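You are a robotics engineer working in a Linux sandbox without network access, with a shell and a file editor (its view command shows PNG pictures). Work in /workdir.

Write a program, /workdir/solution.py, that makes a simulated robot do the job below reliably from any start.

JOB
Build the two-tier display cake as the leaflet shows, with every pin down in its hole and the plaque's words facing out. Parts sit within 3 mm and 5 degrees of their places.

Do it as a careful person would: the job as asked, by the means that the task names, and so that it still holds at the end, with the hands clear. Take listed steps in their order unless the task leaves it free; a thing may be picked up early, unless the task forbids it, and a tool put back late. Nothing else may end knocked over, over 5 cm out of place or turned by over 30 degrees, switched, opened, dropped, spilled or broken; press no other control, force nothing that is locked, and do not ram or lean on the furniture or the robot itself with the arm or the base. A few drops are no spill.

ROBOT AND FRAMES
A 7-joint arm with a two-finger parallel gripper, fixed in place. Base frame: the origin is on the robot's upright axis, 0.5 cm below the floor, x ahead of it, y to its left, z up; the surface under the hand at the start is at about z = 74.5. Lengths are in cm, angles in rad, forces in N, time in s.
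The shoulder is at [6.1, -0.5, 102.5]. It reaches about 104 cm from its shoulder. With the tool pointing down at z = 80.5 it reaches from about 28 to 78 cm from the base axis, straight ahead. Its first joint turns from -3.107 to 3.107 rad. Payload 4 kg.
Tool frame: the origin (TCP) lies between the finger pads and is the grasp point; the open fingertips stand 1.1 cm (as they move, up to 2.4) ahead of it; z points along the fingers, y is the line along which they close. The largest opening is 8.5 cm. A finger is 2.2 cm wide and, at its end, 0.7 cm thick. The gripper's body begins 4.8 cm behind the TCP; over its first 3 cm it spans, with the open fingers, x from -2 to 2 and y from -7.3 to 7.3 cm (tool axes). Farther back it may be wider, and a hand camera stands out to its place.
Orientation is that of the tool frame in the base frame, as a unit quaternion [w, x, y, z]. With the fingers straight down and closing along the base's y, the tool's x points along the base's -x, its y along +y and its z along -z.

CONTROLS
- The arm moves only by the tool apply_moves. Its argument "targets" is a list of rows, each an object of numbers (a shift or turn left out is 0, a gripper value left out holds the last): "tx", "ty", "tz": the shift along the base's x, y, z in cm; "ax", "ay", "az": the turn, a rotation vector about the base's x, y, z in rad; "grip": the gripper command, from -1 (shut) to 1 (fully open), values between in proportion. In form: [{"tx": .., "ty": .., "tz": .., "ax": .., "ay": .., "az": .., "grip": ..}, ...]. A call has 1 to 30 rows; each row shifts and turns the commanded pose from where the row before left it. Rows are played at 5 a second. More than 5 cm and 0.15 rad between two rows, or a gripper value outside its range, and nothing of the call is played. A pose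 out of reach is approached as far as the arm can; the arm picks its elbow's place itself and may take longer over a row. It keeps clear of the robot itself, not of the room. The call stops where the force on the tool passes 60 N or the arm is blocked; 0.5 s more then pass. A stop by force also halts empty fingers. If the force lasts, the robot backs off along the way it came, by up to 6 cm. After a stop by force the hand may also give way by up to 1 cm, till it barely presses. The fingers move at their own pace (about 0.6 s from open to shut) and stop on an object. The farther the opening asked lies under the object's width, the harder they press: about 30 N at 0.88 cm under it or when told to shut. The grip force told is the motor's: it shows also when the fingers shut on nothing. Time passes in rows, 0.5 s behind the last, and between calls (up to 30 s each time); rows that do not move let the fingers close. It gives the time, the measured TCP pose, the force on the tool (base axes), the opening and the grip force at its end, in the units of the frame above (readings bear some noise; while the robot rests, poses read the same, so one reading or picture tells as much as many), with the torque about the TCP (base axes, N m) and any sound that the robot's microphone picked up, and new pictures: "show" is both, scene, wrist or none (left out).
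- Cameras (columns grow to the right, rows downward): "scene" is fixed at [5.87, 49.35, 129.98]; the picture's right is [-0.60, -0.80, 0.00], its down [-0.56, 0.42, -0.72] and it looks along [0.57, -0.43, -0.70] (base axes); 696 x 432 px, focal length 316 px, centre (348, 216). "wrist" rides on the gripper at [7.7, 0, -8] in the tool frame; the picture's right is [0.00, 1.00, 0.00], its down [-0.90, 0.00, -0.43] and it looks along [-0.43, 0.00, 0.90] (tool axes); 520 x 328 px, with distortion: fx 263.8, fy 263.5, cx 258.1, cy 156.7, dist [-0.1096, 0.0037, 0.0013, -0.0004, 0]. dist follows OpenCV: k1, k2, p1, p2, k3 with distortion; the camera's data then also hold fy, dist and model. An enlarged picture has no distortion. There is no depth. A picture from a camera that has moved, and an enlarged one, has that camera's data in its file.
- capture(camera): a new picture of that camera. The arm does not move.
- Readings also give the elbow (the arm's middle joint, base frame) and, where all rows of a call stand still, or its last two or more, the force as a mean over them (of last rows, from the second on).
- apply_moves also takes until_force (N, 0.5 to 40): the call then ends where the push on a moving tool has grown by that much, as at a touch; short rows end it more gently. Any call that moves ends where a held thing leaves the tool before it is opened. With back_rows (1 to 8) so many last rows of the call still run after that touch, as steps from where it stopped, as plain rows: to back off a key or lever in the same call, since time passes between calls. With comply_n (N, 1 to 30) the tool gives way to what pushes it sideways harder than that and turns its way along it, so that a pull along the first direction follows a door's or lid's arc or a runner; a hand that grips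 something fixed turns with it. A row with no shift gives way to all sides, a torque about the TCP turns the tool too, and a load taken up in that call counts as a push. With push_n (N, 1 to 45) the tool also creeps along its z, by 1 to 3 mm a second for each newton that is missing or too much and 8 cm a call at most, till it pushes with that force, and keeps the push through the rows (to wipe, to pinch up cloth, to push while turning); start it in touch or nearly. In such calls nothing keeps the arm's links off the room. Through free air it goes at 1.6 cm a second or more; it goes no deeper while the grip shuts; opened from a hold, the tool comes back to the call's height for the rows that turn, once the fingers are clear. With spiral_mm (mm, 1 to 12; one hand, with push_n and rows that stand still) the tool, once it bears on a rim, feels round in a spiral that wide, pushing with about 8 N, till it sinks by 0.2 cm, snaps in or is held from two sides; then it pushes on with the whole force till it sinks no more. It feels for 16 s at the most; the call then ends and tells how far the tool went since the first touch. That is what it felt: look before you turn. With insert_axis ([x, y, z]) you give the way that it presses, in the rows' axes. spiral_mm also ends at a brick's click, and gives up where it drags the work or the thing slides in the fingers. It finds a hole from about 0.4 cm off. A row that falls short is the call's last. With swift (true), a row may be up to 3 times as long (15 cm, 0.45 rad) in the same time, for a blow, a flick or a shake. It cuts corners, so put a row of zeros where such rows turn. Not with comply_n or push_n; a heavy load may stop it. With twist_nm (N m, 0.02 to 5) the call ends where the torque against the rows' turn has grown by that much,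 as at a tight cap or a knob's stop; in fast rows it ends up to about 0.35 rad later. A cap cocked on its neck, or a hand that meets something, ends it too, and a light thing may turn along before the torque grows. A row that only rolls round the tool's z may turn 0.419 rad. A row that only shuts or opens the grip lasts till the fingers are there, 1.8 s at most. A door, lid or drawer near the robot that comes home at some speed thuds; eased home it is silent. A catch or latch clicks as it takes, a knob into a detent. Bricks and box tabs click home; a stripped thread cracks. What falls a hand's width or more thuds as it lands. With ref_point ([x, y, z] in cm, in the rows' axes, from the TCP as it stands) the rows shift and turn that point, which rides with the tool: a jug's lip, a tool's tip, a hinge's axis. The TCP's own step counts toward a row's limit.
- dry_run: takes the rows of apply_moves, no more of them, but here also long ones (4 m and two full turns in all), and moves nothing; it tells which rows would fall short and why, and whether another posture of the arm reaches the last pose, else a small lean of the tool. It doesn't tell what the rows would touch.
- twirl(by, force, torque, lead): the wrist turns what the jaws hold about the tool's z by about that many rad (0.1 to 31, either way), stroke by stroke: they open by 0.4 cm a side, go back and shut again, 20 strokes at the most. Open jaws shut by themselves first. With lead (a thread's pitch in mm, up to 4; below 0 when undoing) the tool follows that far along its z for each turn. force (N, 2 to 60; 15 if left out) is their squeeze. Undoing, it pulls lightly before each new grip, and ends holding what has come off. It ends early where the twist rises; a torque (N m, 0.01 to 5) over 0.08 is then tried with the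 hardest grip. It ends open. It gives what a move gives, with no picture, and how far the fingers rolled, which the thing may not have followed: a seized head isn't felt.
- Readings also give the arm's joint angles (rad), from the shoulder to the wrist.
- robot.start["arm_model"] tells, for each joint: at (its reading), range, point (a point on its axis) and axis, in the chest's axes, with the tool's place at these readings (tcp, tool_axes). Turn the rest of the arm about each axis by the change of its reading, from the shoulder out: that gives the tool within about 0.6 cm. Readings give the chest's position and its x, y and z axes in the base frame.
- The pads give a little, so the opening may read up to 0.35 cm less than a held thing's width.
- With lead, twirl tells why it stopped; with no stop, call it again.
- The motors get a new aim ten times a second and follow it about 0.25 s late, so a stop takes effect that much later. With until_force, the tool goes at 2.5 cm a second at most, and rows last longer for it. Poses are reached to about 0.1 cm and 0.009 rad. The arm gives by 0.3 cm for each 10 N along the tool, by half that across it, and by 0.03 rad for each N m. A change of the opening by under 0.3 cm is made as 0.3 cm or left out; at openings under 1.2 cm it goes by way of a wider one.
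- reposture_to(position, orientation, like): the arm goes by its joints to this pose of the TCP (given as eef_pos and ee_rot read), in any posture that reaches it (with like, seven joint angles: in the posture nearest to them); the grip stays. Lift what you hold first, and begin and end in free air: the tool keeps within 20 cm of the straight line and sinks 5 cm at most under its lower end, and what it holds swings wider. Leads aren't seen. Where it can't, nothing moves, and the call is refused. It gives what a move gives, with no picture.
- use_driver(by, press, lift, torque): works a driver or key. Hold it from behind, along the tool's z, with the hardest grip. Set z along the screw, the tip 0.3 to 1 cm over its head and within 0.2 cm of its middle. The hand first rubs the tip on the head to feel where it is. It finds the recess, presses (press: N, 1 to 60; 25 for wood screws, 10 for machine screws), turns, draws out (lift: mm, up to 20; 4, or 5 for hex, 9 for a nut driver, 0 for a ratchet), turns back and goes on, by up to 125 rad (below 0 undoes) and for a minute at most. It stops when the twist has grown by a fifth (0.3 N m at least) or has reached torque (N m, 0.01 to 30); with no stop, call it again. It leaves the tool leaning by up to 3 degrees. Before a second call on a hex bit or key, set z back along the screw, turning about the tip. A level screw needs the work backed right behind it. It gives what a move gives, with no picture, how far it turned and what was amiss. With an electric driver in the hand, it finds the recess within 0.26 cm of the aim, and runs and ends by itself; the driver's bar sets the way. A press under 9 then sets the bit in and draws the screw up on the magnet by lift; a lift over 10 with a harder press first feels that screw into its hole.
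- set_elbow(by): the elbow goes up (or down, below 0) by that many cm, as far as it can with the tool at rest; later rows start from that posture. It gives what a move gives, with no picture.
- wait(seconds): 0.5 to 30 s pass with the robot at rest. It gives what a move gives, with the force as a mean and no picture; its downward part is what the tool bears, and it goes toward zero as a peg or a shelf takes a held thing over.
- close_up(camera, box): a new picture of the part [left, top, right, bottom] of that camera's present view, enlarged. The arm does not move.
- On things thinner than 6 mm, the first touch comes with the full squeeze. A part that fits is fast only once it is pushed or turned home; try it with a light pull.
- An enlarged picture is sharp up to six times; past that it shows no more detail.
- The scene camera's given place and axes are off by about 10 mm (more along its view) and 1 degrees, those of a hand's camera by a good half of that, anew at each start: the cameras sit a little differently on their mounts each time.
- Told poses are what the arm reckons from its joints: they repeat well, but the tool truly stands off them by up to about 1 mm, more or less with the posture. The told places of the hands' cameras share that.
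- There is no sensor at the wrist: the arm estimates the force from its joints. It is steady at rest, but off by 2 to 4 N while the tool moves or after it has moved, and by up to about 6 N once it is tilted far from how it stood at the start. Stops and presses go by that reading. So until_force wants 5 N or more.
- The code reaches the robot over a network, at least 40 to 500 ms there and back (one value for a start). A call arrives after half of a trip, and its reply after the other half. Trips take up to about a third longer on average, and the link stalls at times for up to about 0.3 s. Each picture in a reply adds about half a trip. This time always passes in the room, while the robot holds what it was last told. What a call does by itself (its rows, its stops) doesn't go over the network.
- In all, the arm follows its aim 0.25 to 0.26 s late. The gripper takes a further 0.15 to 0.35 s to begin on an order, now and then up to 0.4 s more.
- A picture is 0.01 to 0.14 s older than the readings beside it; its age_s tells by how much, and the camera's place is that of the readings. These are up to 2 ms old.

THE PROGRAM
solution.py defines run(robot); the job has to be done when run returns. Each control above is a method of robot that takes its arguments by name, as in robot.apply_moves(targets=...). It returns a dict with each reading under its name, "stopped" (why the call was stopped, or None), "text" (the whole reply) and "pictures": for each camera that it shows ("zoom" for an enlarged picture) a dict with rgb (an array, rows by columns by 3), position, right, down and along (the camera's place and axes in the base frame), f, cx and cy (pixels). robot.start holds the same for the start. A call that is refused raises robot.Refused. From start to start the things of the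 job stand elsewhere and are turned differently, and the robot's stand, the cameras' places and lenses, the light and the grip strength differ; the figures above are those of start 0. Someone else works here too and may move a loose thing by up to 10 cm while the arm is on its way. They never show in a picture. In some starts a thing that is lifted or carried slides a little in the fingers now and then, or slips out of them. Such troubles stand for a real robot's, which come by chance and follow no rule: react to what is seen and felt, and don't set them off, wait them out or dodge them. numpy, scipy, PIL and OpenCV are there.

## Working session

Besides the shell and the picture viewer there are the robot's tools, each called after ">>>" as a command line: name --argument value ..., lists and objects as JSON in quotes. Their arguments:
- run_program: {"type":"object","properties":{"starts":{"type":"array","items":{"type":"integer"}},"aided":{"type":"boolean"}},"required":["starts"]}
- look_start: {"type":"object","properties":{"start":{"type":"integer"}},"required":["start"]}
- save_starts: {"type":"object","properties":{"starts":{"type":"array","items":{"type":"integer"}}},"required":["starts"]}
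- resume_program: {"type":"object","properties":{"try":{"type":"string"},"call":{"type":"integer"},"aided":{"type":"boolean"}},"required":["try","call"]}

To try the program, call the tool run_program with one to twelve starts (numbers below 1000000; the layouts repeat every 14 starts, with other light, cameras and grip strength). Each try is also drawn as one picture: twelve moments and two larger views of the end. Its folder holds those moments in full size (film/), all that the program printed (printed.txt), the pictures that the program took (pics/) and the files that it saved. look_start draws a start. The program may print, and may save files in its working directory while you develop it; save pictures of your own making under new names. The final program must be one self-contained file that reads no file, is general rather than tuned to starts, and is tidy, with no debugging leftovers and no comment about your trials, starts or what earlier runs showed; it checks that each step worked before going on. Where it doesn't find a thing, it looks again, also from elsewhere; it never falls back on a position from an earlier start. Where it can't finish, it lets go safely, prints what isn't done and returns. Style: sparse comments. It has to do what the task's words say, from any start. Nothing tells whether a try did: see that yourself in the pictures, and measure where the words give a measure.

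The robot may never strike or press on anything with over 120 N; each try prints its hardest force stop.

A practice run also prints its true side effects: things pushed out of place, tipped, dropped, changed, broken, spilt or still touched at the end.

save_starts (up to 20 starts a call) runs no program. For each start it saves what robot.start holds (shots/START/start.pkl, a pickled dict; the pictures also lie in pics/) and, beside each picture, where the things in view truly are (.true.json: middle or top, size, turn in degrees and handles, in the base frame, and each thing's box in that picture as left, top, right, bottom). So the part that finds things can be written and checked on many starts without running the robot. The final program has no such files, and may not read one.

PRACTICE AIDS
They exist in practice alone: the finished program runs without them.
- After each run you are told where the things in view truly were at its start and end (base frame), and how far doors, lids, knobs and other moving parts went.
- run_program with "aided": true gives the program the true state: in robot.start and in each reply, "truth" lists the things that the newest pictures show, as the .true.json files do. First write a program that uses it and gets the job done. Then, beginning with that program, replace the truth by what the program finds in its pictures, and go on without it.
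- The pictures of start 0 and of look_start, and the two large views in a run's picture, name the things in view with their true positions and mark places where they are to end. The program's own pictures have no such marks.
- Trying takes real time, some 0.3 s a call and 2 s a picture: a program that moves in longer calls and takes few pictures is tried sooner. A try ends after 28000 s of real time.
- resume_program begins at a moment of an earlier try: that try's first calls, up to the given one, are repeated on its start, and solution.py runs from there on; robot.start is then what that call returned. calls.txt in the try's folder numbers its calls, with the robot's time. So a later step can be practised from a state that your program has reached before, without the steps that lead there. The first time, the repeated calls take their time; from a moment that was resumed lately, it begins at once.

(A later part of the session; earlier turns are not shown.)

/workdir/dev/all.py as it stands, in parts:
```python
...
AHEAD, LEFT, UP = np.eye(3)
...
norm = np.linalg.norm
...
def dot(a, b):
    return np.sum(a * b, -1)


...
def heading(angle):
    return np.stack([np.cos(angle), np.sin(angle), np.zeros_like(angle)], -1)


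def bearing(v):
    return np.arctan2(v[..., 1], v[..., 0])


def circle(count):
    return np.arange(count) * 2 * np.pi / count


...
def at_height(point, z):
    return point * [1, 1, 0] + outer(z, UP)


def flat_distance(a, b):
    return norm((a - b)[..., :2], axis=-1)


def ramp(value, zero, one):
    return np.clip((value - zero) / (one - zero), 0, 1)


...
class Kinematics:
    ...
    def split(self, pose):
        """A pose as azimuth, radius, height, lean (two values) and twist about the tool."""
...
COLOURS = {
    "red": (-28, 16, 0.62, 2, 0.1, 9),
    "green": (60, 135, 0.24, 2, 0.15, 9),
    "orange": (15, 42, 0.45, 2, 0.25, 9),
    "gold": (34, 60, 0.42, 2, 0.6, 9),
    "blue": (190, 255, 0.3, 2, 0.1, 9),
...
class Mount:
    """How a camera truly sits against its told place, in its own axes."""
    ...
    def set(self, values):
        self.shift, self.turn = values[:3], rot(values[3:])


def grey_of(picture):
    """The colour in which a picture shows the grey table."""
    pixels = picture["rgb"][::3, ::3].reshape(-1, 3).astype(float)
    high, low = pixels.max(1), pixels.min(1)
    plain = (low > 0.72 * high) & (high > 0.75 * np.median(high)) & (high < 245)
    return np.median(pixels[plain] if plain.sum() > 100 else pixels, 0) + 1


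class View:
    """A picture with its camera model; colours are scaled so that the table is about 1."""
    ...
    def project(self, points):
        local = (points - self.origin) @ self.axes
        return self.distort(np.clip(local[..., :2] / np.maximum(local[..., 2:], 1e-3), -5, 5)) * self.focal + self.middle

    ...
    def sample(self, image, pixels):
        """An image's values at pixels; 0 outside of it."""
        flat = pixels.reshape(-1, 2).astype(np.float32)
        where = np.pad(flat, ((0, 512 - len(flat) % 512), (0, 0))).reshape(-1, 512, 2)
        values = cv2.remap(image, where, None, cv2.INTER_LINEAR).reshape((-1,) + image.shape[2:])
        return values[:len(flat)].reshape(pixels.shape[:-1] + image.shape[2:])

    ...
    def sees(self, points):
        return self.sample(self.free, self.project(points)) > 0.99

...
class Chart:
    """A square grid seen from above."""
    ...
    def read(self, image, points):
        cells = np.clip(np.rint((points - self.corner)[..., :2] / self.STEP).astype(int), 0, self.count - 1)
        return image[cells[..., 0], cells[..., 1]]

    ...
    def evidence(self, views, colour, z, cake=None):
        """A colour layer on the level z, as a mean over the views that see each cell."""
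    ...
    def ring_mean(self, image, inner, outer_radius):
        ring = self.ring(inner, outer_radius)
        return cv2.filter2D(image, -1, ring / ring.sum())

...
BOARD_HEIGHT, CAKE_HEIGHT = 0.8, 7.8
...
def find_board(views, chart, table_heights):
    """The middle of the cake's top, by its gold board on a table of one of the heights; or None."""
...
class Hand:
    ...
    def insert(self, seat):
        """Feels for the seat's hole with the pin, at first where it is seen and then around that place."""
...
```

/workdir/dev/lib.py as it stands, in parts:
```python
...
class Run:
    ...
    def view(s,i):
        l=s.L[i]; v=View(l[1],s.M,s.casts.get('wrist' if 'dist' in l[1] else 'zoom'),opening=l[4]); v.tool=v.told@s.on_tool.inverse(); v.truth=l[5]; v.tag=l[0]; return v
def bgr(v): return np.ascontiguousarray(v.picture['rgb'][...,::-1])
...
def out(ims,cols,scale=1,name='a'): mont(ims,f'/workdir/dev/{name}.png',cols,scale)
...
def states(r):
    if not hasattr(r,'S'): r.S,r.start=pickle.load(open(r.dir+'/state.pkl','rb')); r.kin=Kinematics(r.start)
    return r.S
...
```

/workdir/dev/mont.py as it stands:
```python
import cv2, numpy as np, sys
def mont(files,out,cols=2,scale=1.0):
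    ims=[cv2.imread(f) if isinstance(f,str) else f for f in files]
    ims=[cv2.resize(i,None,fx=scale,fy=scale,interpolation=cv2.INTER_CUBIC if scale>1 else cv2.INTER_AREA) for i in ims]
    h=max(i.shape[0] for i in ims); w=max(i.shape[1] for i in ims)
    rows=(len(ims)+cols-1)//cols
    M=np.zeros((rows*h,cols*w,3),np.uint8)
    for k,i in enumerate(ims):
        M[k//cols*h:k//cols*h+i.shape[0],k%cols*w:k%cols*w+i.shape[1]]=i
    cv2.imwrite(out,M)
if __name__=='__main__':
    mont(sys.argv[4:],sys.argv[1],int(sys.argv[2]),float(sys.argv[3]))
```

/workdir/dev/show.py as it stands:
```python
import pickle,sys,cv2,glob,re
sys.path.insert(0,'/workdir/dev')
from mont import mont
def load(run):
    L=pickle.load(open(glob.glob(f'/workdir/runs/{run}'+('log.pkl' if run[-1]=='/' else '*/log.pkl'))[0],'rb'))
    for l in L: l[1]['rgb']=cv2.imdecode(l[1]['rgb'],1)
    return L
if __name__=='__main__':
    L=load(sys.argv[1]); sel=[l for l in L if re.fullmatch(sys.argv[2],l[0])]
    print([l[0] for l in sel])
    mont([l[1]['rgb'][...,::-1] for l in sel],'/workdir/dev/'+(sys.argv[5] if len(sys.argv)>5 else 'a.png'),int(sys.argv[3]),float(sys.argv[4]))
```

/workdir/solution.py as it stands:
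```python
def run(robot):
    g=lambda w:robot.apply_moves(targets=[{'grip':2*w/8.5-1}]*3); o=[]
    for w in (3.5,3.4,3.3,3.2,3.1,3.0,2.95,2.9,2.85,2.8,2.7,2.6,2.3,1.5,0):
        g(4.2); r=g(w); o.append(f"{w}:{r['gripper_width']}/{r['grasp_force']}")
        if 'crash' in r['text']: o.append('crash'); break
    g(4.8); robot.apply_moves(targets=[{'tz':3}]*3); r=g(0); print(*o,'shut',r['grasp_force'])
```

```bash
cd /workdir; cat dev/src/70_*.py | sed -n '12,104p'; cat > /tmp/t.py <<'EOF'
import sys; sys.path.insert(0,'/workdir/dev')
from lib import *
r=Run('024_start60'); print(r.cake.p)
print([(i,r.L[i][0].split('/')[0][:5],int(np.degrees(bearing(r.view(i).tool.p-[6,0,0])))) for i in range(2,62,2)])
ch=Chart(30*AHEAD,90); H=74.5+np.array([-2.4,0,2]); r.M.set(np.zeros(6)); r.casts={}
i0=[i for i in(0,1) if 'scene' in r.L[i][0]][0]
print(find_board([View(r.L[i0][1],Mount())],ch,H),find_board([r.view(i) for i in range(2,20)],ch,H))
EOF
python3 /tmp/t.py
```

```text
def find_board(views, chart, table_heights):
    """The middle of the cake's top, by its gold board on a table of one of the heights; or None."""
    found = []
    for table in table_heights:
        gold = chart.evidence(views, "gold", table + BOARD_HEIGHT)
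        cream = (ramp(chart.evidence(views, "light", table + CAKE_HEIGHT), 0.85, 1.1)
                 * (1 - chart.evidence(views, "gold", table + CAKE_HEIGHT)))
        rim = chart.ring_mean(gold, 10.2, 11.9) - chart.ring_mean(gold, 12.1, 13.8)
        found += [(score, at_height(point, table + CAKE_HEIGHT))
                  for score, point in chart.peaks(rim * ramp(chart.ring_mean(cream, 0, 8), 0.1, 0.4), 0.2, 25, 1)]
    return max(found, key=lambda find: find[0])[1] if found else None


def pair_holes(view, pixels, places, reach):
    """Indices of the places that have a seen hole within reach, and the pixels of these holes."""
    if not len(pixels) or not len(places):
        return np.zeros(0, int), np.zeros((0, 2))
    off = norm(view.on_level(pixels, places[:, 2:]) - places[:, None], axis=-1)
    matched = np.flatnonzero(off.min(1) < reach)
    return matched, pixels[off.argmin(1)[matched]]


def match_holes(view, near, pattern, stretch):
    """The pose in which a flat pattern of holes is seen about a point, or None."""
    points = view.on_level(view.holes(near), near[2])
    seen = points[flat_distance(points, near) < norm(pattern[0]) + 4] @ [1, 1j, 0]
    model = pattern @ [1, 1j, 0]
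    i, j, k = every(range(len(seen)), range(len(seen)), range(3))
    if len(seen) < 0.66 * len(model):
        return None
    turn = (seen[j] - seen[i]) / (model[k + 3] - model[k])
    middle = seen[i] - turn * model[k]
    off = abs((middle[:, None] + turn[:, None] * model)[..., None] - seen).min(-1)
    score = ramp(off, 0.8, 0.1).mean(1) * (abs(abs(turn) - 1) < stretch)
    best = score.argmax()
    if score[best] < 0.6:
        return None
    return Pose(np.array([middle[best].real, middle[best].imag, near[2]]), rot_z(np.angle(turn[best])))


def calibrate(views, mount, top):
    """Fits the camera's mount and the bare cake's pose to its twelve holes; None if they disagree."""
    found = [(view, pose) for view in views if (pose := match_holes(view, top, TOP_HOLES, 0.15))]
    if len(found) < 4:
        return None
    yaw = np.angle(sum(np.exp(3j * bearing(pose.x)) for _, pose in found)) / 3
    pairs = [(view, *pair_holes(view, view.holes(top), Pose(pose.p, rot_z(yaw)).carry(TOP_HOLES), 1.3))
             for view, pose in found]

    def misses(values):
        mount.set(values[:6])
        places = Pose(values[6:9], rot_z(values[9])).carry(TOP_HOLES)
        return np.concatenate([(view.project(places[index]) - pixels).ravel() for view, index, pixels in pairs]
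                              + [values[:3] / 2, values[3:6] / 0.04])

    fit = least_squares(misses, np.r_[np.zeros(6), top, yaw], loss="soft_l1")
    if np.percentile(abs(fit.fun), 92) > 1.5:
        return None
    places = Pose(fit.x[6:9], rot_z(fit.x[9])).carry(TOP_HOLES)
    pairs = [(view, *pair_holes(view, view.holes(top), places, 0.6)) for view in views]
    values = least_squares(misses, fit.x, loss="soft_l1", f_scale=0.5).x
    mount.set(values[:6])
    return Pose(values[6:9], rot_z(values[9]))


def slot_score(view, slot):
    """How clearly a view shows the lines of the slot at a pose."""
    points = slot.carry(outer(np.arange(-0.5, 0.5, 0.04), AHEAD)[:, None] + outer(np.arange(-1.5, 1.6, 0.3), LEFT))
    light = view.sample(view.layer("light"), view.project(points)).mean(1)
    return abs(np.diff(light)).sum() / (light.mean() + 0.2)


def seen_holes(view, places, reach):
    """The places that show as holes in a view, each as (view, place, pixel)."""
    index, pixels = pair_holes(view, view.holes(places.mean(0), 0.25), places, reach) if len(places) else ([], [])
    return [(view, places[k], pixel) for k, pixel in zip(index, pixels)]


def fit_marks(marks, pivot, play, axes=np.eye(3)):
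    """The move about a pivot that brings places onto their pixels, and how far each then misses."""
    def move(values):
        turn = rot(axes @ values[3:])
        return Pose(pivot + axes @ values[:3] - turn @ pivot, turn)

    def misses(values):
        places = move(values).carry(np.array([place for _, place, _ in marks]))
        return np.array([(view.project(place) - pixel) / view.scale(place) for place, (view, _, pixel) in zip(places, marks)])

    values = play * least_squares(lambda x: np.r_[misses(x * play).ravel() / 0.04, x], np.zeros(6), loss="soft_l1").x
    return move(values), norm(misses(values), axis=1)


[45.45 45.81 82.72]
[(2, 'set_u', 65), (4, 'set_u', 13), (6, 'set_u', -39), (8, 'set_u', -65), (10, 'set_u', -13), (12, 'set_u', 38), (14, 'set_u', 65), (16, 'set_u', 12), (18, 'set_u', -38), (20, 'look_', -125), (22, 'look_', -125), (24, 'set_u', -127), (26, 'set_u', -88), (28, 'set_u', -140), (30, 'set_u', -114), (32, 'set_u', -62), (34, 'set_u', -88), (36, 'set_u', -140), (38, 'set_u', 19), (40, 'set_u', -32), (42, 'set_u', -84), (44, 'set_u', -110), (46, 'set_u', -58), (48, 'set_u', -6), (50, 'set_u', 19), (52, 'set_u', -32), (54, 'set_u', -84), (56, 'look_', 43), (58, 'look_', 50), (60, 'set_u', 36)]
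None [-25.75 -40.75  84.3 ]
```

```bash
cd /workdir; cat > dev/t_bd.py <<'EOF'
from lib import *
ch=Chart(30*AHEAD,90); H=74.5+np.array([-2.4,0,2])
def sc(views,c):
    o=[]
    for table in H:
        gold=ch.evidence(views,'gold',table+BOARD_HEIGHT); L=ch.evidence(views,'light',table+CAKE_HEIGHT); g2=ch.evidence(views,'gold',table+CAKE_HEIGHT)
        rim=ch.ring_mean(gold,10.2,11.9)-ch.ring_mean(gold,12.1,13.8); near=flat_distance(ch.points,c)<6; k=np.unravel_index((rim*near).argmax(),rim.shape)
        o.append((rim[k],ch.ring_mean(L,0,8)[k],ch.ring_mean(g2,0,8)[k],(rim*(flat_distance(ch.points,c)>8)).max()))
    return np.array(max(o))
if __name__=='__main__':
  for n in sys.argv[1:]:
    r=Run(n); r.M.set(np.zeros(6)); r.casts={}; i0=[i for i in(0,1) if 'scene' in r.L[i][0]][0]; V=[r.view(i) for i in range(2,20)]; S=View(r.L[i0][1],Mount())
    print(n,sc([S],r.cake.p),sc(V,r.cake.p))
    for v in [S]+V:
        P=at_height(r.cake.p+11*heading(circle(60)),r.table+.6); ok=v.sees(P)&(dot(P-r.cake.p,(v.origin-r.cake.p)*[1,1,0])>0)
        if ok.sum()>10: print(np.median(v.sample(cv2.cvtColor(v.rgb,cv2.COLOR_RGB2HSV),v.project(P[ok])),0),grey_of(v.picture))
    out([cv2.resize(bgr(S),(520,328)),bgr(V[1]),bgr(V[10])],3,.8)
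EOF
python3 dev/t_bd.py 024_start60
```

```text
024_start60 [ 0.08  1.22 -0.    0.17] [0.24 1.07 0.   0.33]
[31.04  0.22  1.13] [198. 184. 171.]
[34.69  0.1   0.93] [165. 171. 158.]
[28.67  0.18  1.04] [184. 191. 176.]
[37.28  0.53  1.15] [174. 179. 164.]
[39.73  0.71  1.2 ] [172. 173. 152.]
[37.72  0.54  1.17] [190. 195. 179.]
[31.91  0.32  1.15] [190. 197. 180.]
[29.68  0.18  1.03] [187. 193. 177.]
[31.39  0.35  1.11] [195. 201. 181.]
[36.14  0.51  1.17] [176. 179. 164.]
[38.83  0.68  1.18] [181. 183. 169.]
```

View /workdir/dev/a.png

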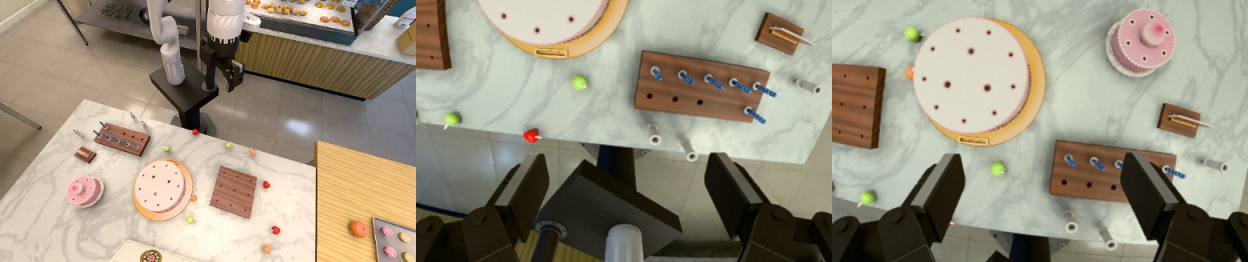

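```bash
cd /workdir; grep -n '"gold"' dev/src/*.py | cut -c1-60; cat > /tmp/t.py <<'EOF'
import sys; sys.path.insert(0,'/workdir/dev')
from lib import *
Chart.STEP=.5
ch=Chart(30*AHEAD,90); H=74.5+np.array([-2.4,0,2]); area=(abs(norm(ch.points,axis=-1)-68)<32)&(abs(bearing(ch.points))<1.7)
COLOURS['g2']=(27,60,.3,2,.6,9); COLOURS['g3']=(22,60,.3,2,.8,9)
def sc(views,c,name,H=H):
    o=0
    for table in H:
        gold=ch.evidence(views,name,table+BOARD_HEIGHT); cream=ramp(ch.evidence(views,'light',table+CAKE_HEIGHT),.85,1.1)*(1-ch.evidence(views,name,table+CAKE_HEIGHT))
        o=np.maximum(o,(ch.ring_mean(gold,10.2,11.9)-ch.ring_mean(gold,12.1,13.8))*ramp(ch.ring_mean(cream,0,8),.1,.4)*area)
    d=flat_distance(ch.points,c); return o[d<6].max(),o[d>8].max()
R=[]
for d in sorted(glob.glob('/workdir/runs/02[1234]*')):
    if not os.path.exists(d+'/cal.npy'): continue
    r=Run(os.path.basename(d)); la=[i for i,l in enumerate(r.L) if l[0].startswith('look_')and 'wide' in l[0]][-4:]; S=states(r); V3=[r.view(i) for i in la]
    row=[sc(V3,S[-1]['cake'][0],n,[r.table]) for n in('gold','g2','g3')]
    r.M.set(np.zeros(6)); r.casts={}; i0=[i for i in(0,1) if 'scene' in r.L[i][0]][0]; V=[r.view(i) for i in range(2,20) if 'sweep' in r.L[i][0]]; S=View(r.L[i0][1],Mount())
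    R.append(np.array([sc([S],r.cake.p,n) for n in('gold','g2','g3')]+[sc(V,r.cake.p,n) for n in('gold','g2','g3')]+row))
R=np.array(R); print('true lowest\n',np.sort(R[...,0],0)[:4],'\nfalse highest\n',np.sort(R[...,1],0)[-2:],'\nmargin\n',np.sort(R[...,0]-R[...,1],0)[:3])
EOF
python3 /tmp/t.py
```

```text
dev/src/30_view.py:8:    "gold": (34, 60, 0.42, 2, 0.6, 9),
dev/src/70_cake.py:17:        gold = chart.evidence(views, "
dev/src/70_cake.py:19:                 * (1 - chart.evidence
true lowest
 [[0.08 0.37 0.38 0.24 0.4  0.42 0.   0.   0.  ]
 [0.37 0.49 0.49 0.34 0.41 0.43 0.   0.   0.  ]
 [0.37 0.54 0.52 0.36 0.43 0.45 0.   0.   0.  ]
 [0.38 0.55 0.54 0.37 0.44 0.46 0.   0.   0.  ]] 
false highest
 [[0.19 0.3  0.25 0.13 0.2  0.17 0.26 0.35 0.37]
 [0.19 0.3  0.27 0.23 0.22 0.23 0.3  0.39 0.37]] 
margin
 [[ 0.01  0.25  0.28  0.15  0.26  0.23 -0.14 -0.21 -0.24]
 [ 0.27  0.27  0.29  0.26  0.28  0.26 -0.08 -0.17 -0.17]
 [ 0.29  0.27  0.3   0.29  0.28  0.32 -0.08 -0.15 -0.11]]
```

```bash
cd /workdir; python3 - <<'EOF'
s=open('/tmp/t.py').read()
s=s.replace("if l[0].startswith('look_')and 'wide' in l[0]]","if 'look_at/wide' in l[0]]").replace("row=[sc(V3,S[-1]['cake'][0],n,[r.table]) for n in('gold','g2','g3')]","R.append([sc(V3,S[-1]['cake'][0],n,[r.table]) for n in('gold','g2','g3')]); R[-1][2][0]<.3 and print(d[-11:],la,len(r.L),S[-1]['cake'][0],np.array(R[-1][2]),ch.read(ch.ring_mean(ch.evidence(V3,'light',r.table+7.8),0,8),S[-1]['cake'][0])); continue")
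open('/tmp/t.py','w').write(s)
EOF
python3 /tmp/t.py
```

```text
021_start31 [212, 213, 214, 215] 216 [63.33 17.74 83.09] [0.   0.12] 0.71869004
021_start34 [354, 355, 356, 357] 358 [45.75 52.36 82.9 ] [0.15 0.13] 0.8381066
021_start36 [258, 259, 260, 261] 262 [47.78 39.74 81.11] [0.   0.08] 0.6801321
021_start38 [294, 295, 296, 297] 298 [64.05 20.53 82.6 ] [0.01 0.18] 0.7686805
022_start35 [278, 279, 280, 281] 282 [47.19 55.48 81.7 ] [0.15 0.18] 0.85935384
022_start40 [246, 247, 248, 249] 250 [42.65 42.17 81.92] [0.   0.06] 0.71512985
022_start42 [225, 226, 227, 228] 229 [52.4  22.51 81.63] [0.25 0.25] 0.86344033
024_start49 [227, 228, 229, 230] 231 [47.23 55.48 81.  ] [0.07 0.07] 0.805
024_start52 [225, 226, 227, 228] 229 [64.1  20.88 82.83] [0.05 0.15] 0.7833395
024_start56 [352, 353, 354, 355] 356 [52.05 22.65 80.94] [0.25 0.13] 0.8467511
024_start58 [223, 224, 225, 226] 227 [42.67 46.88 81.37] [0.17 0.08] 0.84527206
024_start59 [221, 222, 223, 224] 225 [63.4  17.62 82.18] [0.   0.24] 0.68621093
024_start60 [294, 295, 296, 297] 298 [45.48 45.78 82.83] [0.01 0.05] 0.75709325
true lowest
 [[0. 0. 0.]
 [0. 0. 0.]
 [0. 0. 0.]
 [0. 0. 0.]] 
false highest
 [[0.26 0.35 0.37]
 [0.3  0.39 0.37]] 
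margin
 [[-0.14 -0.21 -0.24]
 [-0.08 -0.17 -0.17]
 [-0.08 -0.15 -0.11]]
```

```bash
cd /workdir && wc -l dev/src/*.py && cat dev/build.sh
```

```text
   128 dev/src/10_base.py
   157 dev/src/20_arm.py
   206 dev/src/30_view.py
   306 dev/src/40_shape.py
    94 dev/src/50_chart.py
    92 dev/src/60_move.py
   104 dev/src/70_cake.py
   178 dev/src/72_find.py
   151 dev/src/74_measure.py
   185 dev/src/76_scene.py
   149 dev/src/80_plan.py
   122 dev/src/85_survey.py
   352 dev/src/90_job.py
  2224 total
#!/bin/bash
# build.sh [extra files]  -> solution.py
cd /workdir; cat dev/src/*.py "$@" > solution.py; python3 -m py_compile solution.py && wc -l solution.py
```

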